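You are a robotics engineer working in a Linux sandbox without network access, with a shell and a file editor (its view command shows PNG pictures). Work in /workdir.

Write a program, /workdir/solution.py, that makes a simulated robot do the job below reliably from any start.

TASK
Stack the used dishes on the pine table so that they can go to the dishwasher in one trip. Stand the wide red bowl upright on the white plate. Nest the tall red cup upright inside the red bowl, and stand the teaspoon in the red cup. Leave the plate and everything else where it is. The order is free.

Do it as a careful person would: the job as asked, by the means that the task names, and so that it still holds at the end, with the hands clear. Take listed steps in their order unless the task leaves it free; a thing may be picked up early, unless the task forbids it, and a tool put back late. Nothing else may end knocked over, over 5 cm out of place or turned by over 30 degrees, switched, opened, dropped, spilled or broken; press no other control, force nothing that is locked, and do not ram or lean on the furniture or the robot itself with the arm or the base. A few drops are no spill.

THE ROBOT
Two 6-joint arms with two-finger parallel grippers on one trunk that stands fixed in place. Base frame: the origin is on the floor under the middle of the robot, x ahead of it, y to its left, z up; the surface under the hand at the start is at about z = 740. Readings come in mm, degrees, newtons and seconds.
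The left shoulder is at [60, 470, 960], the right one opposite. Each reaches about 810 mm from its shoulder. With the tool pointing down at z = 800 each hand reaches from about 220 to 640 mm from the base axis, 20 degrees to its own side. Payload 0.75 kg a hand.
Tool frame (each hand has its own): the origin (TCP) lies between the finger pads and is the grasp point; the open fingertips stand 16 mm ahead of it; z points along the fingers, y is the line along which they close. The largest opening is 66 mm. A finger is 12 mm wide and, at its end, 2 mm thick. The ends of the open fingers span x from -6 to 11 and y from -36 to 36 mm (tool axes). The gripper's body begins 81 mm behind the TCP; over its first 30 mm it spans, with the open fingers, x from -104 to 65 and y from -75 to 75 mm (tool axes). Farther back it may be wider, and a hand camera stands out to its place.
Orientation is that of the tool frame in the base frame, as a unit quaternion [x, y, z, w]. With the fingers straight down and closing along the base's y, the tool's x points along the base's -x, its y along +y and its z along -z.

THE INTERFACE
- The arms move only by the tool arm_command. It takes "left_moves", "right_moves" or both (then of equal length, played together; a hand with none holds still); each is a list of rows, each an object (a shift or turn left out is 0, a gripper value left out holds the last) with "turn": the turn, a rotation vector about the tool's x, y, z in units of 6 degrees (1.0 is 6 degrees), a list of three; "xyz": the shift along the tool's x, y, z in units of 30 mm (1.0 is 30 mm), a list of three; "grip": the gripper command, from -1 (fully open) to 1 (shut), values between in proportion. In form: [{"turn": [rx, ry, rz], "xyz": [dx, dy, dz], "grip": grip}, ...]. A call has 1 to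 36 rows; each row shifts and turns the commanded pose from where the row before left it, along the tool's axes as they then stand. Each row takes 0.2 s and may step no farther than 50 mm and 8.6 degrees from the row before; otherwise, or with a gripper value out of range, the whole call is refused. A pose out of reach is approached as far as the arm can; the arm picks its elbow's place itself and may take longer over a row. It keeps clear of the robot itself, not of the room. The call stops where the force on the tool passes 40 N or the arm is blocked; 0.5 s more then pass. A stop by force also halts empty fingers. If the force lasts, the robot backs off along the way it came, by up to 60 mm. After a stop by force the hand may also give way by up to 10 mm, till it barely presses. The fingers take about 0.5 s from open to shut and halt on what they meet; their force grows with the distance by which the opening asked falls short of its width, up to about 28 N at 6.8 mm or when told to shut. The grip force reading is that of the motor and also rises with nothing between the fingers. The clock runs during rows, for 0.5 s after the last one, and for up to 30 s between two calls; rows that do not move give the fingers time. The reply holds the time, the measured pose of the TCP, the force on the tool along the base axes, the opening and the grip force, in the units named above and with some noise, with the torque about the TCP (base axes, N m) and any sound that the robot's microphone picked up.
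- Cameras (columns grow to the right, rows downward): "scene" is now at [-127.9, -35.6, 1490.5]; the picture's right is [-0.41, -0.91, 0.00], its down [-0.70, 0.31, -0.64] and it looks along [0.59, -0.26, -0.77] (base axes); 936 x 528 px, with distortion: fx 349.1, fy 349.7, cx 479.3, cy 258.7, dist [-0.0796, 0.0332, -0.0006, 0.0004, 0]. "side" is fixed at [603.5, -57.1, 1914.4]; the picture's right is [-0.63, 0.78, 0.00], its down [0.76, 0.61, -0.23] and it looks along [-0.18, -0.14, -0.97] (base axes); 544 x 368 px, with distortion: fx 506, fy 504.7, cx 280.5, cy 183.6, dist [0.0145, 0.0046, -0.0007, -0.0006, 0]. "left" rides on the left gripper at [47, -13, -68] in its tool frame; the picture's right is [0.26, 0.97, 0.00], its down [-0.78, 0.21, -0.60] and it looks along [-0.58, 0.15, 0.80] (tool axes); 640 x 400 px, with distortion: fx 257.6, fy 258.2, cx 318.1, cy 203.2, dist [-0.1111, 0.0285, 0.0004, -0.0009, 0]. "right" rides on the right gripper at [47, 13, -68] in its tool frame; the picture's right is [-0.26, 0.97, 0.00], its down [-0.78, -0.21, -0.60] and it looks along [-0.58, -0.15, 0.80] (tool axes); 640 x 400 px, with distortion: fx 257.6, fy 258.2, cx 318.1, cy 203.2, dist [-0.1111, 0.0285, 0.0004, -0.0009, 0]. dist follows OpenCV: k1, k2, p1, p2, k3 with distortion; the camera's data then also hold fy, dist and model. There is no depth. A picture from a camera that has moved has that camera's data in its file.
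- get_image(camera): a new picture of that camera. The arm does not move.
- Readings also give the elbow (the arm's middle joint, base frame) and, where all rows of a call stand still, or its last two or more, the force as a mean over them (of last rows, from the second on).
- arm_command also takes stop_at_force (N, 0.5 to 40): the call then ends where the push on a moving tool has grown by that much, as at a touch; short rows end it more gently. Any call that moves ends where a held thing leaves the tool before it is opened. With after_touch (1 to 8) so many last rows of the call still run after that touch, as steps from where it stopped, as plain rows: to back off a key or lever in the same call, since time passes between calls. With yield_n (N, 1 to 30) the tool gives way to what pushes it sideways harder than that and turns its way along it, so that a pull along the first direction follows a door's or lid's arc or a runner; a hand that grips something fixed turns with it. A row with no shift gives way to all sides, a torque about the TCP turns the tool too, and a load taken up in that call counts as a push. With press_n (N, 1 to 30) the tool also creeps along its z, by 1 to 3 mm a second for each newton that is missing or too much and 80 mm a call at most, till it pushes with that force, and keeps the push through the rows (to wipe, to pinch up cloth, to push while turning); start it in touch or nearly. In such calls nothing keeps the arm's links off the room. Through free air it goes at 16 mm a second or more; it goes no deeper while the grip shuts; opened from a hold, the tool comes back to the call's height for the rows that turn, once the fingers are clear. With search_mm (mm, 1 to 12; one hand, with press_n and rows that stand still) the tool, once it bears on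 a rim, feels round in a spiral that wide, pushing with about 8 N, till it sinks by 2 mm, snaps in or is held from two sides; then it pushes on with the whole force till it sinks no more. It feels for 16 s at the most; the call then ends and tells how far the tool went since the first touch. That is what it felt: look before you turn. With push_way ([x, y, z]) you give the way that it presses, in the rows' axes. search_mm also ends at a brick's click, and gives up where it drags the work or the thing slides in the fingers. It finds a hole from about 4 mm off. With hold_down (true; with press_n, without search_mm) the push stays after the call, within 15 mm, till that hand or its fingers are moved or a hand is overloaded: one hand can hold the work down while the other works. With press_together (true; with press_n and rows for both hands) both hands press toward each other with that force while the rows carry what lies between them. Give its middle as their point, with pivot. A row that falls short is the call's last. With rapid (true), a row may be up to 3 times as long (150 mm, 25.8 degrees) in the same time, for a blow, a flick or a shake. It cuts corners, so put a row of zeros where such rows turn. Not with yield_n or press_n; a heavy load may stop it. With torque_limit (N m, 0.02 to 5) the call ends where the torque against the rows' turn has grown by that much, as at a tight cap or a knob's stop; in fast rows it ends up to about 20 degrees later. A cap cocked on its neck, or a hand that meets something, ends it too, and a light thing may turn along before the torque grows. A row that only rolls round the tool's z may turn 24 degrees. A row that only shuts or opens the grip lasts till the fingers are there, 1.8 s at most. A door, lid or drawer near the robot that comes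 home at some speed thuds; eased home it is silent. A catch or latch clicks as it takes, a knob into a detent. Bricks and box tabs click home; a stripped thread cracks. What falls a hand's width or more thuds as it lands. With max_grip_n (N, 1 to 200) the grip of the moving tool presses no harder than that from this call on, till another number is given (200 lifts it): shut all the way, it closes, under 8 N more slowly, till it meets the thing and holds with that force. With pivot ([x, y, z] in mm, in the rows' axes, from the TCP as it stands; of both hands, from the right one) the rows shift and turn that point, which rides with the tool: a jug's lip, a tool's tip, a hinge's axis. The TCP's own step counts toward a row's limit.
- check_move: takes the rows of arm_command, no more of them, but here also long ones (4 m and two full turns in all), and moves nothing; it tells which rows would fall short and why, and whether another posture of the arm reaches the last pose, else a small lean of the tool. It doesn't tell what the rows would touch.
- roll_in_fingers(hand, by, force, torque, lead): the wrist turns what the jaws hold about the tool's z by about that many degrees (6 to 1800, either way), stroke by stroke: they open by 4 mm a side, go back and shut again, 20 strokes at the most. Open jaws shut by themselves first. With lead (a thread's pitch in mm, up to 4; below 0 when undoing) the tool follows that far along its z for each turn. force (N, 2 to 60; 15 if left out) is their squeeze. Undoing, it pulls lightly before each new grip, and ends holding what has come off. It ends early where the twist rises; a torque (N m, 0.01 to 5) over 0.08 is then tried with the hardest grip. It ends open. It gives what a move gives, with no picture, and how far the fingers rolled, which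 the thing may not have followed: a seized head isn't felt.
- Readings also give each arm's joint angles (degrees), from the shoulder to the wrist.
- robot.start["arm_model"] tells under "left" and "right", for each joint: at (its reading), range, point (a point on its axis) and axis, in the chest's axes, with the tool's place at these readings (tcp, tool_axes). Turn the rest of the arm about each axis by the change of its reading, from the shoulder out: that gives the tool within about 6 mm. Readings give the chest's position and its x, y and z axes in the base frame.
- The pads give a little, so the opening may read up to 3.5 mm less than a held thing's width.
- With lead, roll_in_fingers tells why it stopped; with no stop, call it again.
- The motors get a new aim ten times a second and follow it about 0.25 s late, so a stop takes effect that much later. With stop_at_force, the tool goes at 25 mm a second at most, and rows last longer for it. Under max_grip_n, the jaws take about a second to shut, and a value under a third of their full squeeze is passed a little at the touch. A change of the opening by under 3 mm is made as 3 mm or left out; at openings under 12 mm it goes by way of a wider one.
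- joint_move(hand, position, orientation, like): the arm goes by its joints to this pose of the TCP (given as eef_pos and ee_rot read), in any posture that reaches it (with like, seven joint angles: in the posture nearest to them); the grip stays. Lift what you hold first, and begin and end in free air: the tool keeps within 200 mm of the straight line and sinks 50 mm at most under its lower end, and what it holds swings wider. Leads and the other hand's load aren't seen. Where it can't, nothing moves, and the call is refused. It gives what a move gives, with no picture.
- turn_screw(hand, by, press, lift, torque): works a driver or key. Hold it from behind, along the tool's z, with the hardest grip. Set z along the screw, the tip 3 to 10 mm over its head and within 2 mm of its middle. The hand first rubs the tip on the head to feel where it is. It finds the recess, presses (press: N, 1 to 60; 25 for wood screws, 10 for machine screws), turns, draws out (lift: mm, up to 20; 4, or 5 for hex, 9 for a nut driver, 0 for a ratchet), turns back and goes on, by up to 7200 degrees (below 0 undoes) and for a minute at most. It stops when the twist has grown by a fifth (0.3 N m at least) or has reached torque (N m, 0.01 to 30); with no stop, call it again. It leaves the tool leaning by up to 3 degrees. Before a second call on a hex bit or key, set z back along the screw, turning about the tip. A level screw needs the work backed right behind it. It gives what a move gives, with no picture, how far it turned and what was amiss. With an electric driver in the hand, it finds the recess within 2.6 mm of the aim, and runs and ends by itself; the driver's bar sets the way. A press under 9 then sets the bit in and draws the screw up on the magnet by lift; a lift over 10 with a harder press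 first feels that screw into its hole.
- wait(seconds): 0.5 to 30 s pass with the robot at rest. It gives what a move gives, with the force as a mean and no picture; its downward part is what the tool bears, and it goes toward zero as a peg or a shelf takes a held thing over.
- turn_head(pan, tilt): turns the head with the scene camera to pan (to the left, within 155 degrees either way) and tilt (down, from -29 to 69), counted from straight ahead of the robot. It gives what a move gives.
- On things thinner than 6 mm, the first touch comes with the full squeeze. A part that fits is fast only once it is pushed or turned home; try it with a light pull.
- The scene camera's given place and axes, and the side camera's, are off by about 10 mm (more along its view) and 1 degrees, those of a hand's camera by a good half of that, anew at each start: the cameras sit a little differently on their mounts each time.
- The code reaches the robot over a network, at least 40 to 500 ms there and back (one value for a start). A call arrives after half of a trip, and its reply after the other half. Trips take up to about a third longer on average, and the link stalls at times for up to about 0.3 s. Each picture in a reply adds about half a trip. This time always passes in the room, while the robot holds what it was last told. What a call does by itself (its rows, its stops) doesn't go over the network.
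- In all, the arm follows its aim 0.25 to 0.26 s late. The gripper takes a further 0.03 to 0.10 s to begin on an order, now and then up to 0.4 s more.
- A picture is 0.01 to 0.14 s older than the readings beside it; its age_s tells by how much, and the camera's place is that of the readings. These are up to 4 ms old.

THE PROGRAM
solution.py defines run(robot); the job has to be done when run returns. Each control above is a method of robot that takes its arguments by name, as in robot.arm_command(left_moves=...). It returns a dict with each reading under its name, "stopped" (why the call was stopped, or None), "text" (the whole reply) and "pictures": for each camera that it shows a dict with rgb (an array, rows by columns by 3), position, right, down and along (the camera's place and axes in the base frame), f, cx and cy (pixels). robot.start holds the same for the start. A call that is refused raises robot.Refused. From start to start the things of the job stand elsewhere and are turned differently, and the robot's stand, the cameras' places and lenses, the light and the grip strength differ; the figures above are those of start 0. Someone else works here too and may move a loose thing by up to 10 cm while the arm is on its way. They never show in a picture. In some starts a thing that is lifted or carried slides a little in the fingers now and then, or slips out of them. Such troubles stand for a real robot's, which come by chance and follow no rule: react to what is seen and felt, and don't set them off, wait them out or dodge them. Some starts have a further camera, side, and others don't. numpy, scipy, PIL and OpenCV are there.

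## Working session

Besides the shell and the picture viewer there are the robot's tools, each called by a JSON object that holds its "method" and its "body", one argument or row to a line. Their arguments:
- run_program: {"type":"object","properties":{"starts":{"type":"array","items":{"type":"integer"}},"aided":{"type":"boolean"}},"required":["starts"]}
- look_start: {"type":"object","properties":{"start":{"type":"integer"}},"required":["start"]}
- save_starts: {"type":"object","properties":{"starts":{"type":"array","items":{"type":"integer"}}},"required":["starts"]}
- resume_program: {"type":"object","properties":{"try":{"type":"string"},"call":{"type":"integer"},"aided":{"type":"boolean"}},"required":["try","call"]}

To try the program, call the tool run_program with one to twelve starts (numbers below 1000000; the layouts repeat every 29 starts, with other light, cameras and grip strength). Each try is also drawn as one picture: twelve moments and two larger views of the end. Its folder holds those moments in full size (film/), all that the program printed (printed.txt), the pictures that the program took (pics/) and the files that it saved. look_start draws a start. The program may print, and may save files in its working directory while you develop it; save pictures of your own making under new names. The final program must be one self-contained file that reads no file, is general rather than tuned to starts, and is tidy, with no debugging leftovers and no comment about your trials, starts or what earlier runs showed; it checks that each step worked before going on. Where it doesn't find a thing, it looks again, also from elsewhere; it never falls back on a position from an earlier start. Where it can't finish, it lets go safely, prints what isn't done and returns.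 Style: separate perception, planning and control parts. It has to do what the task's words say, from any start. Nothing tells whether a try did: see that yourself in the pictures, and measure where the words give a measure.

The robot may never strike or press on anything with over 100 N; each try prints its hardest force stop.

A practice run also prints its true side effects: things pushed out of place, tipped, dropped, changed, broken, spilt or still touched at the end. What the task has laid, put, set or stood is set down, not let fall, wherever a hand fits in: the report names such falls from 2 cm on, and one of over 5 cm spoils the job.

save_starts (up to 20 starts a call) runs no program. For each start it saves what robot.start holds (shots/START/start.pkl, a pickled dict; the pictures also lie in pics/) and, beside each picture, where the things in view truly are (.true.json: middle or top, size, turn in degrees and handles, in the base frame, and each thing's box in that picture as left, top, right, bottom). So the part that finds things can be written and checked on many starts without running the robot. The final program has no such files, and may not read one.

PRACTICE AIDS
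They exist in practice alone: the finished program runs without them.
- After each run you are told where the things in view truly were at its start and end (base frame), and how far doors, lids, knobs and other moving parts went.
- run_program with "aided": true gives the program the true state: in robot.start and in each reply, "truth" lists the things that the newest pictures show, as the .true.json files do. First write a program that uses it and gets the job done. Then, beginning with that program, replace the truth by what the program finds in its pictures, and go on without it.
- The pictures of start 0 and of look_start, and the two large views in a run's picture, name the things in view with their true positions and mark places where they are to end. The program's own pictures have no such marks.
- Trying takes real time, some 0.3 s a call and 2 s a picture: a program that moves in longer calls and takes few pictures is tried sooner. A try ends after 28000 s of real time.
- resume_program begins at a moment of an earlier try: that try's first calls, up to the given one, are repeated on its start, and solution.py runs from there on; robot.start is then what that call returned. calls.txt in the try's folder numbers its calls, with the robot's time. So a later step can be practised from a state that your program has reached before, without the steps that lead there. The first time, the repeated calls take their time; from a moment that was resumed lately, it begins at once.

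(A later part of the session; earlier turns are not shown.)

```bash
cd /workdir; cat src/p3_planning.py
```

```text
# ======================================================================================
# Planning
# ======================================================================================

OPENING = {BOWL: 44.0, CUP: 36.0}
GRIP_DEPTH = {BOWL: 16.0, CUP: 22.0}  # how far the TCP goes below the rim
SPOON_OPENING, HANDOVER_OPENING, SPOON_RELEASE = 26.0, 40.0, 16.0
SPOON_SLANTS = (-12, -6, 0, 6)  # in the cup; below zero its tip comes under the hand
APPROACH = 72.0  # how far from a grasp the hand stops to look
HOVER = {shape: below.height - SEAT[shape] + 25 for shape, below in SUPPORT.items()}  # over its seat, a dish is clear


def rim_grips(shape, most):
    """Tool poses, in a dish's frame, that pinch its rim at +x, and how far each leans along the rim.

    Each goes as deep as the inner finger has room for.
    """
    flip, lean = grid([-90, 90], span(most, 15)).T
    height = shape.height - np.arange(GRIP_DEPTH[shape], -5, -2.0)[:, None]
    wall = shift((shape.radius(height) - WALL / 2)[..., None] * X + height[..., None] * Z) \
        @ turn(Y, 180 + np.degrees(np.arctan(shape.slope(height))))
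    grips = wall @ turn(Z, flip) @ turn(Y, lean) @ shift(-PAD_X * X)
    room = shape.distance(carry(grips, finger_points(OPENING[shape], 1.5))).min(-1)
    return grips[np.argmax(np.minimum(room, 5), 0), np.arange(len(lean))], np.abs(lean)


def tipping(grips, angle):
    """How a dish turns, in its own frame, when a hand that slants outward by the angle shuts on its rim."""
    return shift(grips[:, :3, 3]) @ turn(Y, angle) @ shift(-grips[:, :3, 3])


def rim_way(shape, grip):
    """The direction, in a dish's frame, in which the hand slides up the wall and off the rim."""
    return unit(unit(grip[..., :3, 3] * [1, 1, 0]) * shape.slope(shape.height - GRIP_DEPTH[shape]) + Z)


def neck_grips(hold, leans, rolls):
    """Tool poses, in the spoon's frame, that straddle its neck with a fingertip on the table.

    The pads meet at hold from the handle's end; the tool leans along the handle and rolls round it.
    """
    flip, lean, roll = grid([0, 180], leans, rolls).T
    fingertips = shift([PAD_X, 0, FINGER[0, 0]])
    tool = shift(spoon_axis(hold)) @ turn(X, roll) @ turn(Y, 180 - lean) @ turn(Z, flip) @ inverse(fingertips)
    lowest = carry(tool, finger_points(SPOON_OPENING))[..., 2].min(1)
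    tool = turn(X, roll) @ shift((lowest / -np.cos(np.radians(roll)))[:, None] * Z) @ turn(X, -roll) @ tool
    return shift((hold - carry(tool, PINCH[None])[:, 0, :1]) * X) @ tool


def handle_grips(hold, leans):
    """Tool poses, in the spoon's frame, that take the handle by its faces from behind its end."""
    flip, lean = grid([-90, 90], leans).T
    rise = angle_between(spoon_axis(hold + 12) - spoon_axis(hold - 12), X)
    return shift(spoon_axis(hold)) @ turn(Y, -rise) @ turn(Z, lean) @ turn(Y, 90) @ turn(Z, flip) @ shift(-PINCH)


# Only the arched neck can be taken well from the table, and only a grip on the handle reaches into the cup.
NECK, HANDLE = 64.0, 21.0
OFFERING_GRIPS = neck_grips(NECK, np.arange(-45, 16, 7.5), span(24, 8))  # these leave the handle free
FETCHING_GRIPS = np.concatenate([neck_grips(NECK + off, span(45, 7.5), span(32, 8)) for off in (0, -16, -32, 16)])
HANDLE_GRIPS = handle_grips(HANDLE, span(40, 20))


def hands_gap(giving, taking):
    """The least distance between two hands at these tool poses."""
    def balls(tool):
        hand = np.r_[HAND_BALLS, as_balls(finger_points(HANDOVER_OPENING, 12))]
        return carry(tool, hand[:, :3]), hand[:, 3]

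    (a, a_radii), (b, b_radii) = balls(giving), balls(taking)
    return (np.linalg.norm(a[:, None] - b[..., None, :, :], axis=-1) - a_radii[:, None] - b_radii).min((-1, -2))


def spoon_in_cup(grip, slant):
    """The pose, in the cup's frame, at which a hanging spoon is best let go, and how far it then falls."""
    along = unit(SPOON_TIP - carry(grip, PINCH[None])[0])
    across = unit(np.cross(along, grip[:3, 2] + 0.01 * grip[:3, 0]))
    at_tip = shift(SPOON_TIP)
    at_tip[:3, :3] = np.c_[along, across, np.cross(along, across)]
    offset, fall = grid(span(16, 2), np.arange(8, 41, 2)).T
    poses = shift(np.c_[offset, 0 * fall, CUP.floor_height + fall]) @ turn(Y, 90 + slant) @ inverse(at_tip)
    spoon = carry(poses, spoon_points())
    wall = CUP.radius(spoon[..., 2]) - WALL - np.hypot(spoon[..., 0], spoon[..., 1])
    hand = CUP.distance(carry(poses @ grip, finger_points(SPOON_RELEASE, 1.5)))
    room = np.minimum(wall.min(-1) - 2, hand.min(-1))
    best = np.argmax(np.where(np.abs(offset) < 9 + abs(slant), np.minimum(room, 4) * 20 + 0.3 * room - fall, -np.inf))
    return poses[best], fall[best] if room[best] > 2.5 else np.inf


def spoon_lift(pose, bowl):
    """The motion that raises a lying spoon, and draws it out if it lies under the bowl's rim."""
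    out = (carry(pose, spoon_points()) - bowl.foot) * [1, 1, 0]
    nearest = min(out, key=np.linalg.norm)
    return shift(45 * Z + max(BOWL.rim + 35 - np.linalg.norm(nearest), 0) * unit(nearest))


def over_cup(cup, goals):
    """The poses from which the spoon is lowered to the goals, with its tip over the cup's middle."""
    return shift(cup.foot + (CUP.height + 30) * Z - carry(goals, SPOON_TIP[None])[..., 0, :]) @ goals


@dataclass
class Transfer:
    """How one hand takes a thing and sets it down. Tool poses are in the thing's frame."""

    side: str
    grip: np.ndarray
    standoff: np.ndarray
    goal: np.ndarray  # the thing's pose at the end
    merit: float
    sweep: np.ndarray = None  # joint angles that the arm passes on the way, if the other hand is to watch
    slack: float = 0.0  # what it has to spare, in degrees of a joint or mm of room, where that is least
    tipping: np.ndarray = None  # how a dish turns as the fingers shut


class Planner:
    """Finds grasps, viewpoints and routes that the arms can reach and that touch nothing."""

    EASY_LOW, EASY_HIGH = np.array([-170, -98, 36, -168, 10, -168]), np.array([170, 64, 150, 168, 120, 168])

    def __init__(self, rig):
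        self.rig = rig
        self.variety = 0.0  # how far choices stray from the best, so that what has failed is not repeated
        self.random = np.random.default_rng(0)

    def vary(self, scores):
        return scores + self.variety * self.random.standard_normal(np.shape(scores))

    def ease(self, joints):
        """By how many degrees joint angles keep within the range where the arm moves well."""
        return np.nan_to_num(np.minimum(joints - self.EASY_LOW, self.EASY_HIGH - joints).min(-1), nan=-99)

    def hull(self, side, joints):
        """Balls that cover an arm with its hand."""
        balls = np.r_[HAND_BALLS, [[0, y, z, 24] for y in (-36, 0, 36) for z in (-5, -45)]]
        hand = as_balls(carry(self.rig.hand_pose(side, joints), balls[:, :3]), balls[:, 3])
        return np.concatenate([hand, self.rig.kinematics[side].links(joints)], -2)

    def apart(self, side, joints, other_joints):
        """Least distance from an arm to the other one in any of its postures."""
        other = self.hull(other_side(side), np.atleast_2d(other_joints)).reshape(-1, 4)
        balls = np.nan_to_num(self.hull(side, joints))
        distance, nearest = cKDTree(other[:, :3]).query(balls[..., :3])
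        return (distance - balls[..., 3] - other[nearest, 3]).min(-1)

    def room(self, side, joints, scene, opening=None, load=None):
        """Clearance of an arm from the trunk, the table and the scene, with its fingers and load if given."""
        tool = self.rig.hand_pose(side, joints)
        hand = HAND_BALLS if opening is None else np.r_[HAND_BALLS, as_balls(finger_points(opening))]
        hand = as_balls(carry(tool, hand[:, :3]), hand[:, 3])
        held = [as_balls(load.points(tool))] if load else []
        balls = np.concatenate([hand, *held, self.rig.kinematics[side].links(joints)[..., 3:, :]], -2)
        return np.nan_to_num(np.min([(hand[..., 0] - hand[..., 3]).min(-1) - TRUNK_FRONT,
                                     (balls[..., 2] - balls[..., 3]).min(-1) - TABLE_Z, scene.clearance(balls)], 0))

    def merit(self, side, poses, scene, opening, held=None):
        """How good it is to work at each pose of the tool; below zero it is not possible.

        The fingers may touch the dish that is given as held, or without one the table, but nothing else.
        """
        joints = self.rig.joints_for(side, poses)
        merit = np.minimum(self.ease(joints), 25)
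        fit = merit > 0
        points = carry(poses[fit], finger_points(opening))
        fingers = scene.without(held).clearance(as_balls(points))
        if held is not None:
            fingers = np.minimum(fingers, points[..., 2].min(-1) - TABLE_Z)
        merit[fit] = np.minimum(merit[fit], np.minimum(self.room(side, joints[fit], scene) - 8, 2 * (fingers - 3)))
        return merit

    def route(self, side, poses, scene, opening, load=None, other_joints=None, margin=35):
        """Joint angles along the poses, raised where something is in the way; None if there is no way."""
        lifts = np.arange(0, 301, 20.0)
        joints = self.rig.joints_for(side, shift(lifts[:, None, None] * Z) @ poses)
        room = self.room(side, joints, scene, opening, load)
        if other_joints is not None:
            room = np.minimum(room, self.apart(side, joints, other_joints))
        ease = self.ease(joints)
        free = (ease > min(ease[0, 0], 0) - 5) & (room >= margin)
        if not free.any(0).all():
            return None
        covered = np.r_[0, np.cumsum(np.linalg.norm(np.diff(poses[:, :2, 3], axis=0), axis=1))]
        needed = lifts[np.argmax(free, 0)]
        levels = np.ceil((needed - 0.7 * np.abs(covered[:, None] - covered)).max(1) / 20).astype(int)
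        levels, columns = np.minimum(levels, (free * np.arange(len(lifts))[:, None]).max(0)), np.arange(len(poses))
        if not free[levels, columns].all():
            return None
        path = np.r_[joints[:levels[0], 0], joints[levels, columns], joints[:levels[-1], -1][::-1]]
        return path if np.abs(np.diff(path, axis=0)).max() < 25 else None

    def travel(self, side, start, end, scene, opening, other_joints=None, load=None):
        """A way from one posture to another, for an empty hand or for one that holds the spoon."""
        for margin, vias in product((45, 25, 3), ([], [self.home(side)])):
            corners = np.array([start, *vias, end])
            joints = resample(corners, np.linspace(0, 1, len(corners)), np.linspace(0, 1, 41))
            path = self.route(side, self.rig.hand_pose(side, joints), scene, opening, load, other_joints, margin)
            if path is not None:
                return path
        return None

    def carry_route(self, load, start, end, scene, other_joints=None):
        """A low way from one pose of a held dish to another."""
        poses = blend(start, end, np.linspace(0, 1, 31)) @ load.grip
        for margin in (22, 10):
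            path = self.route(load.side, poses, scene.without(load.shape), 0, load, other_joints, margin)
            if path is not None:
                return path
        return None

    # ---- Looking ---------------------------------------------------------------------

    def looking_at(self, side, target, heading, tilt, roll, distance):
        """Joint angles that put the target in the camera's clear view, just over the fingertips."""
        sign = 1 if side == "right" else -1
        sight = [47, 13 * sign, -68] + np.asarray(distance)[..., None] * unit(np.array([-0.3, -0.12 * sign, 0.95]))
        return self.rig.joints_for(side, shift(target) @ turn(Z, heading) @ turn(Y, 180 - np.asarray(tilt))
                                   @ turn(Z, roll) @ shift(-sight))

    def home(self, side):
        """A posture beside the work, from which the hand's camera sees the table."""
        sign = 1 if side == "right" else -1
        return self.rig.kinematics[side].solve(shift([320, -430 * sign, 1090]) @ turn(Z, 80 * sign) @ turn(Y, 160))

    def viewpoints(self, side, target, distances, scene, other_joints, tilts=(0, 15, 30, 45, 60), rolls=span(60, 30)):
        """Free postures from which a hand's camera sees the target, and where it then is."""
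        joints = self.looking_at(side, target, *grid(np.arange(0, 360, 20), tilts, rolls, distances).T)
        joints = joints[self.ease(joints) > 10]
        joints = joints[self.room(side, joints, scene, FULL_OPENING) > 55]
        joints = joints[self.apart(side, joints, other_joints) > 60]
        return joints, carry(self.rig.hand_pose(side, joints), np.array([[47, 0, -68]]))[:, 0]

    def unblocked(self, side, joints, eyes, target):
        """How far an arm keeps from the lines of sight to the target; joints or eyes may be many."""
        hull = self.hull(side, joints)[..., None, :]
        sight = eyes[..., None, None, :] + np.linspace(0, 0.9, 20)[:, None] * (target - eyes)[..., None, None, :]
        return (np.linalg.norm(sight - hull[..., :3], axis=-1) - hull[..., 3]).min((-1, -2))

    def lookout(self, side, joints, target, sweep, scene, head, spots):
        """A posture that shows the target from the side, clear of the other arm's sweep and of the head's view."""
        options, eyes = self.viewpoints(side, target, (320, 400, 480, 560), scene, sweep, tilts=(30, 45, 60))
        if not len(options):
            return self.home(side)
        score = (np.minimum(self.unblocked(other_side(side), sweep[-1], eyes, target), 50)
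                 + 0.4 * sum(np.minimum(self.unblocked(side, options, head, spot), 60) for spot in spots)
                 - np.abs(60 - angle_between(eyes - target, Z)) - 0.08 * np.linalg.norm(eyes - target, axis=1)
                 - 0.05 * np.abs(options - joints).sum(1))
        return options[np.argmax(self.vary(score))]

    def new_viewpoint(self, side, target, used, scene, other_joints):
        """A posture that shows the target and is as unlike the used ones as can be."""
        options, _ = self.viewpoints(side, target, (380, 460), scene, other_joints)
        options = options[(np.abs(options[:, 3]) < 70) & (np.abs(options[:, 5]) < 110)
                          & (self.rig.hand_pose(side, options)[:, 2, 3] > TABLE_Z + 240)]
        if not len(options):
            return self.home(side)
        novelty = np.linalg.norm((options[:, None] - np.array(used)) * [1, 1, 1, 0.7, 1, 0.3], axis=-1).min(1)
        return options[np.argmax(self.vary(novelty))]

    def views_into(self, cup, scene):
        """For each hand that has one, the posture that best shows the inside of the cup; best first."""
        mouth = cup.foot + CUP.height * Z
        found = []
        for side in SIDES:
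            options, eyes = self.viewpoints(side, mouth, (160, 190, 220), scene, self.home(other_side(side)),
                                            tilts=np.arange(0, 46, 7.5), rolls=span(180, 20))
            cost = angle_between(eyes - mouth, Z) + 0.03 * self.vary(np.abs(options - self.home(side))).sum(1)
< truncated lines 267-274 >
...by its rim and stand it with its foot there, if any.

        A dish that is too far for a grip in line with its wall is taken with the hand at a slant.
        """
        plans = (self._dish_transfer(dish, foot, scene, slant) for slant in (0, 10, 18, 26))
        return next((plan for plan in plans if plan is not None), None)

    def _dish_transfer(self, dish, foot, scene, slant):
        shape = dish.shape
        grips, leans = rim_grips(shape, 15 if slant else 45 if dish.tilt < 40 else 60)
        depths, tippings = shape.height - grips[:, 2, 3], tipping(grips, slant)
        standoffs = shift(APPROACH * rim_way(shape, grips)) @ grips
        spins = turn(Z, np.arange(0, 360, 15.0))
        starts, ends = dish.pose @ spins, shift(foot) @ spins
        traces = np.einsum("aij,bij->ab", starts[:, :3, :3], ends[:, :3, :3])
        swing = np.degrees(np.arccos(np.clip((traces - 1) / 2, -1, 1)))
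        uphill = np.clip(starts[:, 2, 0] / 0.3, -1, 1)  # in a leaning dish, what it holds lies on the low side

        def merits(side, poses, scene, *tools):
            return np.min([self.merit(side, poses[:, None] @ tool, scene, OPENING[shape], shape) for tool in tools], 0)

        options = []
        for side in SIDES:
            taking = merits(side, starts, scene, tippings @ grips, tippings @ standoffs)
            setting = merits(side, ends, scene.without(shape), grips, standoffs, shift(HOVER[shape] * Z) @ grips)
            slack = np.minimum(taking[:, None], setting)
            taste = self.vary(12 * uphill)[:, None, None] - 0.04 * swing[..., None] - 0.2 * leans + 0.8 * depths
            score = np.where(slack > 0, 0.3 * slack + np.minimum(slack, 10) + taste, -np.inf)
            options += [(score.flat[k], slack.flat[k], side, *np.unravel_index(k, score.shape))
                        for k in np.argsort(-score, axis=None)[:12] if slack.flat[k] > 0]
        for score, slack, side, a, b, g in sorted(options, reverse=True):
            sweep = self.carry_route(Load(side, shape, grips[g]), starts[a] @ tippings[g], ends[b], scene)
            if sweep is not None:
                spun, back = spins[a], inverse(spins[a])
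                return Transfer(side, spun @ grips[g], spun @ standoffs[g], ends[b] @ back, score - slant,
                                sweep, slack, spun @ tippings[g] @ back)
        return None

    def dish_relay(self, dish, scene):
        """The best way to stand a dish on the table, judged also by the way on from there to its seat."""
        shape, plans = dish.shape, []
        for spot in self.free_spots(shape, scene.without(shape), 60)[::3]:
            plan = self.dish_transfer(dish, spot, scene)
            if plan is not None:
                later = replace(scene, dishes={**scene.dishes, shape: Dish(shape, shift(spot))})
                onward = self.dish_transfer(later.dishes[shape], scene.seat(shape), later)
                plans.append(replace(plan, slack=min(plan.slack, onward.slack if onward else 0)))
        return max(plans, key=lambda plan: plan.merit + 2 * min(plan.slack, 20), default=None)

    def dish_landing(self, load, goals, scene, aim, lift):
        """The best upright pose at one of the goals for a held dish, with the tool near its aim.

        The dish is to come down from the height of lift.
        """
        side, shape, grip, scene = load.side, load.shape, load.grip, scene.without(load.shape)
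        ends = (shift(np.atleast_2d(goals))[:, None] @ turn(Z, np.arange(0, 360, 5.0))).reshape(-1, 4, 4)
        merit = self.merit(side, ends @ grip, scene, OPENING[shape], shape)
        above = self.ease(self.rig.joints_for(side, shift(lift * Z) @ ends @ grip))
        change = inverse(aim) @ ends @ grip
        effort = 0.03 * np.linalg.norm(change[:, :3, 3], axis=1) + 0.1 * np.linalg.norm(rotvec_of(change), axis=1)
        if merit.max() <= 0:
            raise Trouble(f"the {side} hand cannot set the {shape.name} down there")
        return ends[np.argmax(np.where(merit > 0, np.minimum(merit, 8) + np.clip(above, -25, 0) - effort, -np.inf))]

    def free_spots(self, shape, scene, count):
        """Places on the table where a dish can stand, first those that both hands reach best."""
        spots = scene.spots[scene.clearance(as_balls(carry(shift(scene.spots), shape.skin()))) > 40]
        spots = spots[~scene.spoon_near(spots, shape.rim + 40)]
        return spots[np.argsort(np.linalg.norm(spots[:, :2] - [420, 0], axis=1))[:count]]

    # ---- The spoon -------------------------------------------------------------------

    def bare_spots(self, scene):
        """Places on the table with room for the spoon in any direction, first those that both hands reach best."""
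        spots = scene.spots[scene.clearance(as_balls(scene.spots[:, None] + 20 * Z)) > 90]
        return spots[np.argsort(np.linalg.norm(spots[:, :2] - [430, 0], axis=1))]

    def table_merit(self, side, poses, scene):
        """The merit of tool poses with the fingertips on the table or the plate, and of the way down to them."""
        return np.min([self.merit(side, shift(height * Z) @ poses, things, SPOON_OPENING)
                       for height, things in ((0, scene.without(PLATE)), (7, scene), (45, scene))], 0)

    def cup_merit(self, side, grip, scene, most_fall=17):
        """Poses at which the spoon may be let go in the cup, and their merits."""
        cup = scene.dishes[CUP]
        insides, falls = map(np.array, zip(*(spoon_in_cup(grip, slant) for slant in SPOON_SLANTS)))
        goals = cup.pose @ turn(Z, np.arange(0, 360, 15.0))[:, None] @ insides
        merit = np.min([self.merit(side, poses @ grip, scene, SPOON_RELEASE, CUP)
                        for poses in (goals, shift(60 * Z) @ goals, over_cup(cup, goals))], 0)
        taste = np.minimum(merit, 20) - 0.7 * falls - 0.3 * np.abs(SPOON_SLANTS)
        return goals.reshape(-1, 4, 4), np.where((merit > 0) & (falls < most_fall), taste, -np.inf).ravel()

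    def insertions(self, side, scene):
        """The handle grips with which a hand can stand the spoon in the cup, as (grip, best goal, merit)."""
        options = [(grip, *self.cup_merit(side, grip, scene)) for grip in HANDLE_GRIPS]
        return [(grip, goals[np.argmax(merits)], merits.max())
                for grip, goals, merits in options if np.isfinite(merits).any()]

    def swing(self, side, start, ends):
        """How far the joints turn in all from one pose of the tool to each of the others."""
        return np.nan_to_num(np.abs(self.rig.joints_for(side, ends) - self.rig.joints_for(side, start)).sum(-1))

    def spoon_route(self, load, start, end, scene):
        return self.travel(load.side, *self.rig.joints_for(load.side, np.array([start, end]) @ load.grip),
                           scene, SPOON_RELEASE, load=load)

    def exposure(self, start, spots, scene):
        """The cost of carrying the spoon to each spot: by the way's length and by its nearness to the stack."""
        origin = carry(start, SPOON_MIDDLE[None])[0, :2]
        way = origin + np.linspace(0, 1, 9)[:, None, None] * (spots[:, :2] - origin)
        nearest = np.linalg.norm(way - scene.dishes[PLATE].foot[:2], axis=-1).min(0)
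        return 0.05 * np.linalg.norm(spots[:, :2] - origin, axis=1) + 0.2 * np.maximum(PLATE.rim + 120 - nearest, 0)

    def comfort(self, side, tools, scene):
        """How well an arm reaches each of the tool poses in free air, and the pose behind it."""
        joints = self.rig.joints_for(side, tools[:, None] @ shift(np.outer([0, -APPROACH], Z)))
        comfort = np.minimum(self.ease(joints).min(1), 22)
        comfort[comfort > 0] = np.minimum(comfort[comfort > 0], self.room(side, joints[comfort > 0], scene).min(1) - 25)
        return comfort

    def offers(self, load, start, scene):
        """Poses, low over the bare table, in which a hand can hold the spoon out, and their merits."""
        spots = self.bare_spots(scene)[::2]
        height, heading, pitch, roll = grid([45, 90, 140], np.arange(0, 360, 30), [0, 25, 50], span(45, 45)).T
        middle = height + SPOON_MIDDLE[0] * np.sin(np.radians(pitch))
        upright = np.degrees(np.arctan2(*-load.grip[1:3, 2]))  # the roll that has the fingers pointing down
        turns = turn(Z, heading) @ turn(Y, pitch) @ turn(X, upright + roll) @ shift(-SPOON_MIDDLE)
        poses = (shift(spots[:, None] + middle[:, None] * Z) @ turns).reshape(-1, 4, 4)
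        taste = (-0.06 * height - 0.05 * np.abs(roll) - self.exposure(start, spots, scene)[:, None]).ravel()
        comfort = self.comfort(load.side, poses @ load.grip, scene)
        merits = taste + comfort - 0.05 * self.swing(load.side, start @ load.grip, poses @ load.grip)
        return poses[comfort > 5], merits[comfort > 5]

    def handover(self, load, start, insertions, scene):
        """Where and how the other hand best takes over a spoon that is held by its neck."""
        giver, taker = load.side, other_side(load.side)
        poses, offered = self.offers(load, start, scene)
        options, plans = [], []
        for grip, goal, merit in insertions:
            gap = hands_gap(load.grip, grip)
            if gap > 18 and len(poses):
                comfort = self.comfort(taker, poses @ grip, scene)
                onward = merit - 0.02 * self.swing(taker, goal @ grip, poses @ grip)
                scores = self.vary(offered + comfort + 0.3 * gap + onward)
                scores[comfort < 5] = -np.inf
                options += [(scores[k], grip, goal, poses[k]) for k in np.argsort(-scores)[:4] if comfort[k] > 5]
        for score, grip, goal, pose in sorted(options, key=lambda option: -option[0])[:20]:
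            standoff = grip @ shift(-APPROACH * Z)
            ways = (self.spoon_route(load, start, pose, scene),
                    self.travel(taker, self.home(taker), self.rig.joints_for(taker, pose @ standoff), scene,
                                HANDOVER_OPENING, self.rig.joints_for(giver, pose @ load.grip)),
                    self.spoon_route(Load(taker, None, grip), pose, over_cup(scene.dishes[CUP], goal), scene))
            if all(way is not None for way in ways):
                sweep = np.r_[ways[2], [self.rig.joints_for(taker, goal @ grip)]]
                length = sum(np.abs(np.diff(way, axis=0)).sum() for way in ways[::2])
                plans.append((pose, Transfer(taker, grip, standoff, goal, score - 0.02 * length, sweep)))
            if len(plans) == 5:
                break
        return max(plans, key=lambda plan: plan[1].merit, default=(None, None))

    def picks(self, side, scene, grips):
        """The few best of the grips with which a hand can take the lying spoon, as (merit, grip)."""
        tools = scene.spoon @ grips
        merits = np.minimum(self.table_merit(side, tools, scene),
                            self.merit(side, spoon_lift(scene.spoon, scene.dishes[BOWL]) @ tools, scene, SPOON_OPENING))
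        taste = (-0.6 * np.abs(90 - angle_between(grips[:, :3, 1], Z)) - 0.1 * angle_between(grips[:, :3, 2], -Z)
                 - 0.4 * np.abs(carry(grips, PINCH[None])[:, 0, 0] - NECK))
        scores = np.where(merits > 0, np.minimum(merits, 15) + self.vary(taste), -np.inf)
        return [(scores[k], grips[k]) for k in np.argsort(-scores)[:4] if merits[k] > 0]

    def spoon_pickup(self, scene, insertions):
        """The best way for a hand to take the spoon from the table and offer it to the other one."""
        best, lifted = None, spoon_lift(scene.spoon, scene.dishes[BOWL]) @ scene.spoon
        for side in SIDES:
            for merit, grip in self.picks(side, scene, OFFERING_GRIPS) if insertions[other_side(side)] else []:
                pose, onward = self.handover(Load(side, None, grip), lifted, insertions[other_side(side)], scene)
                if onward is not None and (best is None or merit + onward.merit > best.merit):
                    best = Transfer(side, grip, shift(45 * Z) @ grip, pose, merit + onward.merit)
        return best

    def spoon_relocation(self, scene, insertions):
        """A way to lay the spoon elsewhere, so that a hand can then take it and offer it to the other one."""
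        goals = lying_spoon(np.concatenate([np.c_[scene.spots[:, :2], np.full(len(scene.spots), heading)]
                                            for heading in range(0, 360, 20)]))
        goals = goals[scene.clearance(as_balls(carry(goals, spoon_points()))) > 35]
        onward = np.zeros(len(goals))
        for side, grip in product(SIDES, neck_grips(NECK, [-15, 0], [0])):
            if insertions[other_side(side)]:
                onward = np.maximum(onward, np.minimum(self.table_merit(side, goals @ grip, scene), 18))
        goals, onward = goals[onward > 8], onward[onward > 8]
        options, lifted = [], spoon_lift(scene.spoon, scene.dishes[BOWL]) @ scene.spoon
        onward -= self.exposure(lifted, carry(goals, SPOON_MIDDLE[None])[:, 0], scene)
        for side in SIDES:
            for merit, grip in self.picks(side, scene, FETCHING_GRIPS):
                merits = self.table_merit(side, goals @ grip, scene)
                scores = merit + np.minimum(merits, 15) + onward - 0.05 * self.swing(side, lifted @ grip, goals @ grip)
                options += [(scores[k], side, grip, goals[k]) for k in np.argsort(-scores)[:5] if merits[k] > 0]
        for score, side, grip, goal in sorted(options, key=lambda option: -option[0])[:20]:
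            if self.spoon_route(Load(side, None, grip), lifted, shift(45 * Z) @ goal, scene) is not None:
                return Transfer(side, grip, shift(45 * Z) @ grip, goal, score)
        return None

    def _nearest(self, load, goals, merits, start):
        """The best of the goals for a spoon that is already in the hand, if any will do."""
        scores = merits - 0.4 * self.swing(load.side, start, goals @ load.grip)
        return goals[np.argmax(scores)] if np.isfinite(scores).any() else None

    def cup_landing(self, load, scene, start):
        return self._nearest(load, *self.cup_merit(load.side, load.grip, scene, most_fall=33), start)

    def table_landing(self, load, scene, start):
        """A pose in which a held spoon, or a fingertip, rests on the bare table, with the spoon as low as can be."""
        heading, pitch, roll = grid(np.arange(0, 360, 30), np.arange(0, 46, 15), np.arange(-150, 181, 30)).T
        turns = turn(Z, heading) @ turn(Y, pitch) @ turn(X, roll) @ shift(-SPOON_MIDDLE)
        lowest = carry(turns, np.r_[spoon_points(), carry(load.grip, finger_points(SPOON_OPENING))])[..., 2].min(1)
        spots = self.bare_spots(scene)[::2]
        goals = (shift(spots[:, None] - lowest[:, None] * Z) @ turns).reshape(-1, 4, 4)
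        merits = self.table_merit(load.side, goals @ load.grip, scene)
        taste = 20 * lowest - 150 * (np.abs(roll) >= 90)  # it is to come to lie face up
        merits = np.where(merits > 0, merits + np.tile(taste, len(spots)), -np.inf)
        return self._nearest(load, goals, merits, start)
```

```bash
cd /workdir; cat lib.py; cat build.sh; ls; ls shots | wc -l; ls shots; cat src/p1_geometry.py
```

```text
import sys,pickle,json,time,glob,os
from mont import mont
_src=''.join(open(f).read() for f in sorted(glob.glob('/workdir/src/p[1-9]_*.py')))
open('/tmp/_all.py','w').write(_src)
exec(compile(_src,'/tmp/_all.py','exec'))
np.set_printoptions(suppress=True,precision=1,linewidth=220)
NM={'side plate':PLATE,'red bowl':BOWL,'red cup':CUP}
def start(n): return pickle.load(open(f'/workdir/shots/{n}/start.pkl','rb'))
def truth(n):
    th={}
    for f in glob.glob(f'/workdir/shots/{n}/pics/*.true.json'):
        for t in json.load(open(f))['things']: th[t['name']]=t
    return th
def readT(r,side):
    T=np.eye(4); T[:3,:3]=Rotation.from_quat(r[side+'_ee_rot']).as_matrix(); T[:3,3]=r[side+'_eef_pos']; return T
def bgr(v): return np.ascontiguousarray(v.image[:,:,::-1].astype(np.uint8))
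def dots(im,px,col=(0,255,0),s=1,r=1):
    for p in np.reshape(px,(-1,2)):
        if np.all(np.abs(p)<5000): cv2.circle(im,(int((p[0]+.5)*s*16-8),int((p[1]+.5)*s*16-8)),int(r*16),col,-1,cv2.LINE_AA,4)
SH={s.name:s for s in (PLATE,BOWL,CUP)}
def rundir(n): return sorted(glob.glob(f'/workdir/runs/{int(n):03d}_*'))[0] if str(n).isdigit() else glob.glob(f'/workdir/runs/{n}*')[0]
class Run:
    def __init__(s,n):
        s.dir=rundir(n); d=pickle.load(open(s.dir+'/log.pkl','rb')); s.log=d['log']; s.kin={k:Kinematics(d['model'][k],np.array(d['chest'])) for k in SIDES}
    def rig(s,i):
        r=Rig(s.kin); r.state=s.log[i]['state'].copy(); r.information=s.log[i]['info'].copy(); return r
    def view(s,i):
        l=s.log[i]; v=View(l['cam'],dict(l['pic'],rgb=cv2.imdecode(l['png'],1)[:,:,::-1]),l['q'].get(l['cam'])); s.body(i).place(v); v.n=i; return v
    def body(s,i):
        import types
        b=Body.__new__(Body); b.rig=s.rig(i); l=s.log[i]
        b.arms={k:types.SimpleNamespace(joints=l['q'][k],opening=l['w'][k],pose=b.rig.hand_pose(k,l['q'][k])) for k in SIDES}; return b
    def groups(s,word='fit'):
        import re
        for line in open(s.dir+'/out.txt'):
            m=re.search(r'   '+word+r" (\[.*?\])",line)
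            if m: yield [int(x[1:]) for x in eval(m.group(1))],line
    def truth(s,i): return {t['name'].split()[-1]:t for t in s.log[i]['truth'] or []}
    def draw(s,i,sc=1,over=True):
        l=s.log[i]; v=s.view(i); im=cv2.resize(bgr(v),None,fx=sc,fy=sc,interpolation=cv2.INTER_CUBIC)
        if 'pose' in l and over:
            v.pose=l['pose']
            for n,T in l.get('dishes',[]):
                d=Dish(SH[n],T); dots(im,v.project(carry(T,outline(d.shape,d.local(v.eye))[0][::2])),(0,255,0) if n!='cup' else (255,255,0),sc,.8)
            if l.get('spoon') is not None: dots(im,v.project(carry(l['spoon'],spoon_points())),(255,0,255),sc,.7)
        return im
    def show(s,idx,cols=3,sc=1,out='/workdir/v/a.png',over=True):
        ims=[]
        for i in idx:
            im=s.draw(i,sc,over)
            if s.log[i]['cam']=='scene': im=im[int(40*sc):int(440*sc),int(150*sc):int(790*sc)]
            ims.append(im)
        mont(ims,cols,1,out,[f"{i} {s.log[i]['cam']} t{s.log[i]['t']:.0f}" for i in idx])
def crop(r,i,point,half,sc,over=True):
    im=r.draw(i,sc,over); v=r.view(i); c=((v.project(np.array(point,float))+.5)*sc).astype(int); h=int(half*sc)
    im=cv2.copyMakeBorder(im,2000,2000,2000,2000,cv2.BORDER_CONSTANT); c=np.clip(c,-1000,3500)+2000
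    return im[c[1]-h:c[1]+h,c[0]-h:c[0]+h].copy()
def crops(r,idx,point,half=70,sc=3,cols=3,over=True):
    mont([crop(r,i,point,half,sc,over) for i in idx],cols,1,'/workdir/v/a.png',[f"{i} {r.log[i]['cam']}" for i in idx])
#!/bin/bash
# ./build.sh        -> dev build (logging);   ./build.sh final -> clean program
cd /workdir
if [ "$1" = final ]; then cat src/p[1-9]_*.py > solution.py; else cat src/p[1-9]_*.py $1 src/dev.py > solution.py; fi
python3 -m py_compile solution.py && wc -l solution.py
__pycache__
brief.sh
build.sh
calib.py
calib2.py
calib3.py
calib_poses.pkl
closeups.pkl
e1.py
e2.py
e3.py
ed.py
final_046.py
final_052.py
good_021_dev.py
held_cases.pkl
lib.py
lst.py
mont.py
pics
runs
shots
show.py
solution.py
src
src_bak_012
src_bak_014
src_bak_017
src_bak_019
src_bak_022
src_bak_023
src_bak_032
src_bak_035
src_bak_039
src_bak_043
src_bak_045
src_bak_051
start0
sum.sh
t1.py
t10.py
t11.py
t12.py
t13.py
t14.py
t15.py
t16.py
t17.py
t18.py
t19.py
t2.py
t20.py
t21.py
t22.py
t23.py
t24.py
t25.py
t26.py
t27.py
t28.py
t29.py
t3.py
t30.py
t31.py
t32.py
t33.py
t34.py
t4.py
t40.py
t41.py
t42.py
t43.py
t44.py
t45.py
t46.py
t47.py
t48.py
t49.py
t5.py
t50.py
t51.py
t52.py
t53.py
t54.py
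t55.py
t56.py
t57.py
t58.py
t59.py
t6.py
t60.py
t61.py
t61s.py
t62.py
t7.py
t70.py
t71.py
t72.py
t73.py
t74.py
t75.py
t76.py
t8.py
t9.py
unused.py
v
v1.py
v2.py
v3.py
42
0
1
10
11
12
13
14
15
16
17
18
19
2
20
2012
2018
21
22
23
24
25
26
27
28
29
3
30
31
32
33
34
35
36
37
38
39
4
5
6
7
8
9
"""Stack the dishes: the bowl on the plate, the cup in the bowl, the teaspoon in the cup.

Parts: geometry and models, perception, planning, control, and the job itself.
Units are mm and degrees; poses are 4 x 4 matrices in the base frame.
"""
from dataclasses import dataclass, field, replace
from functools import partial
from itertools import product

import cv2
import numpy as np
from scipy.spatial import cKDTree
from scipy.spatial.transform import Rotation

# ======================================================================================
# Geometry and models
# ======================================================================================

X, Y, Z = np.eye(3)
SIDES = ("left", "right")
TABLE_Z = 740.0
PLATFORM_TOP, PLATFORM_FRONT = 833.0, 192.0  # the slab that the arms stand on
TRUNK_FRONT = 25.0


class Trouble(Exception):
    """A step did not work; the job looks again and tries anew."""


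def other_side(side):
    return SIDES[1 - SIDES.index(side)]


def unit(v):
    return v / np.maximum(np.linalg.norm(v, axis=-1, keepdims=True), 1e-9)


def grid(*axes):
    """All combinations of the values on the axes, one to a row."""
    return np.stack(np.meshgrid(*axes, indexing="ij"), -1).reshape(-1, len(axes)).astype(float)


def span(half, step):
    return np.arange(-half, half + step / 2, step)


def shift(offset):
    offset = np.asarray(offset, float)
    pose = np.tile(np.eye(4), offset.shape[:-1] + (1, 1))
    pose[..., :3, 3] = offset
    return pose


def spin(rotvec):
    """The pose that turns by a rotation vector."""
    rotvec = np.asarray(rotvec, float)
    pose = shift(np.zeros(rotvec.shape))
    matrices = Rotation.from_rotvec(np.nan_to_num(rotvec).reshape(-1, 3), degrees=True).as_matrix()
    pose[..., :3, :3] = matrices.reshape(rotvec.shape + (3,))
    return pose


def turn(axis, angle):
    return spin(np.asarray(angle, float)[..., None] * axis)


def rotvec_of(pose):
    return Rotation.from_matrix(pose[..., :3, :3]).as_rotvec(degrees=True)


def inverse(pose):
    back = shift(np.zeros(pose.shape[:-2] + (3,)))
    back[..., :3, :3] = np.swapaxes(pose[..., :3, :3], -1, -2)
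    return back @ shift(-pose[..., :3, 3])


def carry(pose, points):
    """Points (n, 3) given in the frames of the poses, in the base frame."""
    return points @ np.swapaxes(pose[..., :3, :3], -1, -2) + pose[..., None, :3, 3]


def twist_about(point, twist):
    """The motion that turns by twist[:3] about the point and shifts by twist[3:]."""
    return shift(point + twist[3:]) @ spin(twist[:3]) @ shift(-point)


def blend(start, end, parts):
    """Poses on the straight way from one pose to another."""
    parts = np.asarray(parts, float)[:, None]
    poses = start @ spin(parts * rotvec_of(inverse(start) @ end))
    poses[:, :3, 3] = start[:3, 3] + parts * (end[:3, 3] - start[:3, 3])
    return poses


def resample(rows, marks, at):
    """Interpolate the rows, which belong to the marks, at other marks."""
    return np.stack([np.interp(at, marks, column) for column in np.transpose(rows)], -1)


def angle_between(a, b):
    return np.degrees(np.arccos(np.clip(np.sum(unit(a) * unit(b), -1), -1, 1)))


def upright_to(axis):
    """The least turn that takes z to the axis."""
    return spin(unit(np.cross(Z, axis) + 1e-7 * X) * np.asarray(angle_between(axis, Z))[..., None])


def as_balls(points, radius=0.0):
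    return np.concatenate([points, np.broadcast_to(radius, points.shape[:-1])[..., None]], -1)


def circle(radius, height, count):
    a = np.arange(count) * 2 * np.pi / count
    return np.c_[radius * np.cos(a), radius * np.sin(a), np.full(count, float(height))]


@dataclass(frozen=True)
class Shape:
    """A dish as a thin shell of revolution about z, with its foot at z = 0."""

    name: str
    colour: str
    heights: tuple
    radii: tuple
    floor_radius: float
    floor_height: float

    @property
    def height(self):
        return self.heights[-1]

    @property
    def rim(self):
        return self.radii[-1]

    def radius(self, z):
        return np.interp(z, self.heights, self.radii)

    def slope(self, z):
        return (self.radius(z + 1) - self.radius(z - 1)) / 2

    def skin(self, scale=1.0):
        """Points spread over the wall."""
        levels = np.linspace(3, self.height - 1, 6)
        return np.concatenate([circle(self.radius(z) * scale, z, 16) for z in levels])

    def distance(self, points):
        """Distance from points in the dish's frame to its wall or floor."""
        z, r = points[..., 2], np.hypot(points[..., 0], points[..., 1])
        beyond = np.maximum(np.maximum(z - self.height, -z), 0)
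        wall = np.hypot(beyond, r - self.radius(z) + WALL / 2) - WALL / 2
        floor = np.hypot(np.maximum(r - self.floor_radius, 0),
                         np.maximum(np.maximum(z - self.floor_height, -z), 0))
        return np.minimum(wall, floor)


WALL = 2.5
PLATE = Shape("plate", "white", (0, 7, 20), (60, 70, 99.7), 62, 6.5)
BOWL = Shape("bowl", "red", (0, 6, 15, 25, 40, 55, 72, 89),
             (28, 29.7, 31.2, 34.2, 40.3, 46.4, 53.9, 63.1), 26.3, 8)
CUP = Shape("cup", "red", (0, 6, 40, 75, 110, 146), (28.4, 31.5, 32.7, 33.5, 34.3, 35.5), 28.4, 7)
SUPPORT = {BOWL: PLATE, CUP: BOWL}
SEAT = {BOWL: 6.5, CUP: 19.0}  # height of a dish's foot over the foot of its support
PLAY = {BOWL: 20.0, CUP: 10.0}  # how far from the middle of its support a dish may stand


@dataclass
class Dish:
    """A dish, and how sure its pose is: across (mm), in height (mm) and in tilt (degrees)."""

    shape: Shape
    pose: np.ndarray
    doubt: tuple = (30.0, 0.3, 0.1)

    @property
    def foot(self):
        return self.pose[:3, 3]

    @property
    def tilt(self):
        return angle_between(self.pose[:3, 2], Z)

    def local(self, points):
        return (points - self.foot) @ self.pose[:3, :3]

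    def unspun(self):
        """The same dish, in a frame that is not turned about its axis."""
        return replace(self, pose=shift(self.foot) @ upright_to(self.pose[:3, 2]))

    def moved_from(self, pose):
        """How far the foot or the rim lies from where it would in another pose."""
        axis = np.array([0 * Z, self.shape.height * Z])
        return np.linalg.norm(carry(self.pose, axis) - carry(pose, axis), axis=1).max()


# The spoon's frame has its origin under the handle's end, x toward its bowl and z up.
# Its cross-sections are: x, half its width, z.
SPOON = np.array([[0, 3.5, 2.5], [10, 4.7, 2], [22, 4.8, 2.3], [50, 3.9, 7.2], [86, 2.4, 13], [96, 4, 11.5],
                  [103, 10, 10.5], [111, 13.6, 10], [119, 14.5, 10], [127, 12.8, 10], [135, 8, 10], [140, 2, 10]])
SPOON_TIP = SPOON[-1] * [1, 0, 1]
SPOON_MIDDLE = np.array([70.0, 0, 0])
SPOON_BALANCE = 79.0  # x of its centre of mass


def spoon_axis(x):
    """Points on the spoon's middle line."""
    return np.stack([x, 0 * x, np.interp(x, SPOON[:, 0], SPOON[:, 2])], -1)


def spoon_points():
    """Points along both edges of the spoon."""
    return np.r_[SPOON, SPOON * [1, -1, 1]]


# The hand in the tool frame. A finger's cross-sections are: z, least x, greatest x, thickness.
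FULL_OPENING = 66.0
FINGER = np.array([[16, -1, 9, 2], [0, -4, 13, 7], [-20, -10, 18, 14], [-40, -21, 27, 24],
                   [-60, -28, 28, 27]], float)
FINGER_OUTLINE = np.array([[-6, 0, -14], [-0.7, 0, 16], [8.9, 0, 16], [8.9, 1.6, 16], [16.3, 11, -14]])
PAD_X = 4.0
PINCH = np.array([PAD_X, 0, 4])  # where the pads hold the spoon
HAND_BALLS = np.array(
    [[0, y, -88, 27] for y in (-58, -30, 0, 30, 58)]
    + [[50, y, -78, 17] for y in (-13, 13)]
    + [[-88, 0, -113, 32], [-50, 0, -115, 25], [0, 0, -125, 38], [0, 0, -165, 40], [0, 0, -200, 42]],
    float)


def finger_points(opening, step=5.0):
    """Points along the edges of both fingers."""
    z = np.arange(16, -61, -step)
    low, high, thick = (np.interp(-z, -FINGER[:, 0], FINGER[:, k]) for k in (1, 2, 3))
    return np.concatenate([np.c_[x, sign * (opening / 2 + y), z]
                           for x in (low, high) for y in (0 * z, thick) for sign in (-1, 1)])


class Kinematics:
    """A six-joint arm with a roll, pitch, roll wrist. All methods take batches."""

    JOINTS = [0, 1, 3, 4, 5, 6]  # the third of the seven readings is a fixed joint
    LINK_TO_TOOL = turn(Y, 90)

    def __init__(self, model, chest):
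        points, axes = np.array(model["point"]), np.array(model["axis"])
        self.shoulder = points[1] + chest
        upper = points[3] - points[1]
        self.upper = np.linalg.norm(upper)
        self.fore = np.linalg.norm(points[5] - points[3])
        self.hand = np.linalg.norm(model["tcp"] - points[5])
        self.sense = np.sign(axes[0][2])
        self.crank = np.degrees(np.arcsin(unit(upper) @ np.cross(axes[1], Z))) - model["at"][1]
        self.low, self.high = np.array(model["range"])[self.JOINTS].T

    def frames(self, q):
        """The frame after each joint, with x along the link, and last the tool's."""
        waist = shift(self.shoulder) @ turn(Z, self.sense * q[..., 0])
        upper = waist @ turn(Y, q[..., 1] + self.crank - 90)
        fore = upper @ shift(self.upper * X) @ turn(Y, q[..., 2] - self.crank)
        rolled = fore @ shift(self.fore * X) @ turn(X, self.sense * q[..., 3])
        pitched = rolled @ turn(Y, q[..., 4])
        hand = pitched @ turn(X, self.sense * q[..., 5])
        return waist, upper, fore, rolled, pitched, hand, hand @ shift(self.hand * X) @ self.LINK_TO_TOOL

    def forward(self, q):
        return self.frames(q)[-1]

    def links(self, q):
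        """Balls that cover the upper arm and the forearm."""
        _, upper, fore, *_ = self.frames(q)
        parts = np.linspace(0.15, 1, 6)[:, None] * X
        return as_balls(np.concatenate([carry(upper, parts * self.upper), carry(fore, parts * self.fore)], -2), 48.0)

    def twists(self, q, point):
        """For each joint, the turn and the shift of the point that one degree gives (6 x 6)."""
        columns = []
        for frame, axis in zip(self.frames(q), (Z * self.sense, Y, Y, X * self.sense, Y, X * self.sense)):
            axis = frame[:3, :3] @ axis
            columns.append(np.r_[axis, np.radians(np.cross(axis, point - frame[:3, 3]))])
        return np.array(columns).T

    def solve(self, pose):
        """Joint angles for a pose of the tool, elbow up and wrist bent down; NaN out of reach."""
        wrist = pose[..., :3, 3] - self.hand * pose[..., :3, 2] - self.shoulder
        reach = np.linalg.norm(wrist, axis=-1)
        reach = np.where((reach < self.upper + self.fore) & (reach > 100), reach, np.nan)
        waist = np.degrees(np.arctan2(wrist[..., 1], wrist[..., 0]))
        lift = np.arccos((self.upper**2 + reach**2 - self.fore**2) / (2 * self.upper * reach))
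        bend = np.arccos((reach**2 - self.upper**2 - self.fore**2) / (2 * self.upper * self.fore))
        shoulder = 90 - np.degrees(np.arcsin(wrist[..., 2] / reach) + lift) - self.crank
        elbow = np.degrees(bend) + self.crank
        rest = turn(Y, 90 - shoulder - elbow) @ turn(Z, -waist) @ pose @ inverse(self.LINK_TO_TOOL)
        pitch = np.degrees(np.arccos(np.clip(rest[..., 0, 0], -1, 1)))
        roll = np.degrees(np.arctan2(rest[..., 1, 0], -rest[..., 2, 0]))
        twist = np.degrees(np.arctan2(rest[..., 0, 1], rest[..., 0, 2]))
        return np.stack([self.sense * waist, shoulder, elbow, self.sense * roll, pitch, self.sense * twist], -1)


@dataclass
class Load:
    """A thing in a hand: a dish's shape, or None for the spoon, and the tool's pose in its frame."""

    side: str
    shape: Shape
    grip: np.ndarray

    def points(self, tool):
        """Points that the thing takes up, for poses of the tool; the spoon may also swing down."""
        if self.shape:
            return carry(tool @ inverse(self.grip), self.shape.skin())
        overhang = SPOON_TIP[0] - 2 * carry(self.grip, PINCH[None])[0, 0]
        plumb = carry(tool, PINCH[None]) - np.linspace(0, 1.2 * max(overhang, 0), 5)[:, None] * Z
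        plumb[..., 2] = np.maximum(plumb[..., 2], TABLE_Z + 40)
        return np.concatenate([carry(tool @ inverse(self.grip), spoon_points()), plumb], -2)


@dataclass
class Scene:
    """What is known to be on the table."""

    dishes: dict = field(default_factory=dict)  # Shape -> Dish
    spoon: np.ndarray = None  # its pose, if it has been seen lying
    clutter: cKDTree = None  # points that fill the other things
    spots: np.ndarray = None  # points on the table, well inside its edge

    def seat(self, shape):
        """Where a dish's foot belongs."""
        return self.dishes[SUPPORT[shape]].foot + SEAT[shape] * Z

    def seated(self, shape):
        """Whether a dish stands upright in the middle of its support."""
        if shape not in self.dishes or SUPPORT[shape] not in self.dishes:
            return False
        dish = self.dishes[shape]
        miss = dish.foot - self.seat(shape)
        return np.hypot(*miss[:2]) < PLAY[shape] and abs(miss[2]) < 9 and dish.tilt < 7

    def unseated(self):
        """The dishes that are not yet in their places, the lower one first."""
        return [shape for shape in (BOWL, CUP) if not self.seated(shape)]

    def rests_in(self, shape, other):
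        """Whether one dish is in or over another."""
        return np.hypot(*self.dishes[other].local(self.dishes[shape].foot)[:2]) < other.rim

    def spoon_near(self, places, distance):
        """Whether the spoon is known to lie within that distance of each place on the table."""
        if self.spoon is None:
            return np.zeros(places.shape[:-1], bool)
        return cKDTree(carry(self.spoon, spoon_points())[:, :2]).query(places[..., :2])[0] < distance

    def without(self, *shapes):
        return replace(self, dishes={shape: dish for shape, dish in self.dishes.items() if shape not in shapes})

    def clearance(self, balls):
        """Least distance from balls (..., n, 4) to the platform and the things on the table."""
        points = np.nan_to_num(balls[..., :3])
        gaps = np.hypot(np.maximum(points[..., 0] - PLATFORM_FRONT, 0), np.maximum(points[..., 2] - PLATFORM_TOP, 0))
        for dish in self.dishes.values():
            gaps = np.minimum(gaps, dish.shape.distance(dish.local(points)))
        if self.clutter is not None:
            gaps = np.minimum(gaps, self.clutter.query(points, distance_upper_bound=100)[0])
        return (gaps - balls[..., 3]).min(-1)
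```

{"method": "save_starts", "body": {
  "starts": [2500,2501,2502,2503,2504,2505,2506,2507,2508,2509,2510,2511,2512,2513,2514,2515,2516,2517,2518,2519]
}}

```text
shots/2500: start.pkl, pics/000_scene.true.json, pics/000_right.true.json, pics/000_left.true.json, pics/000_side.true.json
shots/2501: start.pkl, pics/000_scene.true.json, pics/000_right.true.json, pics/000_left.true.json, pics/000_side.true.json
shots/2502: start.pkl, pics/000_scene.true.json, pics/000_right.true.json, pics/000_left.true.json, pics/000_side.true.json
shots/2503: start.pkl, pics/000_scene.true.json, pics/000_right.true.json, pics/000_left.true.json, pics/000_side.true.json
shots/2504: start.pkl, pics/000_scene.true.json, pics/000_right.true.json, pics/000_left.true.json, pics/000_side.true.json
shots/2505: start.pkl, pics/000_scene.true.json, pics/000_right.true.json, pics/000_left.true.json, pics/000_side.true.json
shots/2506: start.pkl, pics/000_scene.true.json, pics/000_right.true.json, pics/000_left.true.json, pics/000_side.true.json
shots/2507: start.pkl, pics/000_scene.true.json, pics/000_right.true.json, pics/000_left.true.json, pics/000_side.true.json
shots/2508: start.pkl, pics/000_scene.true.json, pics/000_right.true.json, pics/000_left.true.json, pics/000_side.true.json
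shots/2509: start.pkl, pics/000_scene.true.json, pics/000_right.true.json, pics/000_left.true.json, pics/000_side.true.json
shots/2510: start.pkl, pics/000_scene.true.json, pics/000_right.true.json, pics/000_left.true.json, pics/000_side.true.json
shots/2511: start.pkl, pics/000_scene.true.json, pics/000_right.true.json, pics/000_left.true.json, pics/000_side.true.json
shots/2512: start.pkl, pics/000_scene.true.json, pics/000_right.true.json, pics/000_left.true.json, pics/000_side.true.json
shots/2513: start.pkl, pics/000_scene.true.json, pics/000_right.true.json, pics/000_left.true.json, pics/000_side.true.json
shots/2514: start.pkl, pics/000_scene.true.json, pics/000_right.true.json, pics/000_left.true.json, pics/000_side.true.json
shots/2515: start.pkl, pics/000_scene.true.json, pics/000_right.true.json, pics/000_left.true.json, pics/000_side.true.json
shots/2516: start.pkl, pics/000_scene.true.json, pics/000_right.true.json, pics/000_left.true.json, pics/000_side.true.json
shots/2517: start.pkl, pics/000_scene.true.json, pics/000_right.true.json, pics/000_left.true.json, pics/000_side.true.json
shots/2518: start.pkl, pics/000_scene.true.json, pics/000_right.true.json, pics/000_left.true.json, pics/000_side.true.json
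shots/2519: start.pkl, pics/000_scene.true.json, pics/000_right.true.json, pics/000_left.true.json, pics/000_side.true.json
```

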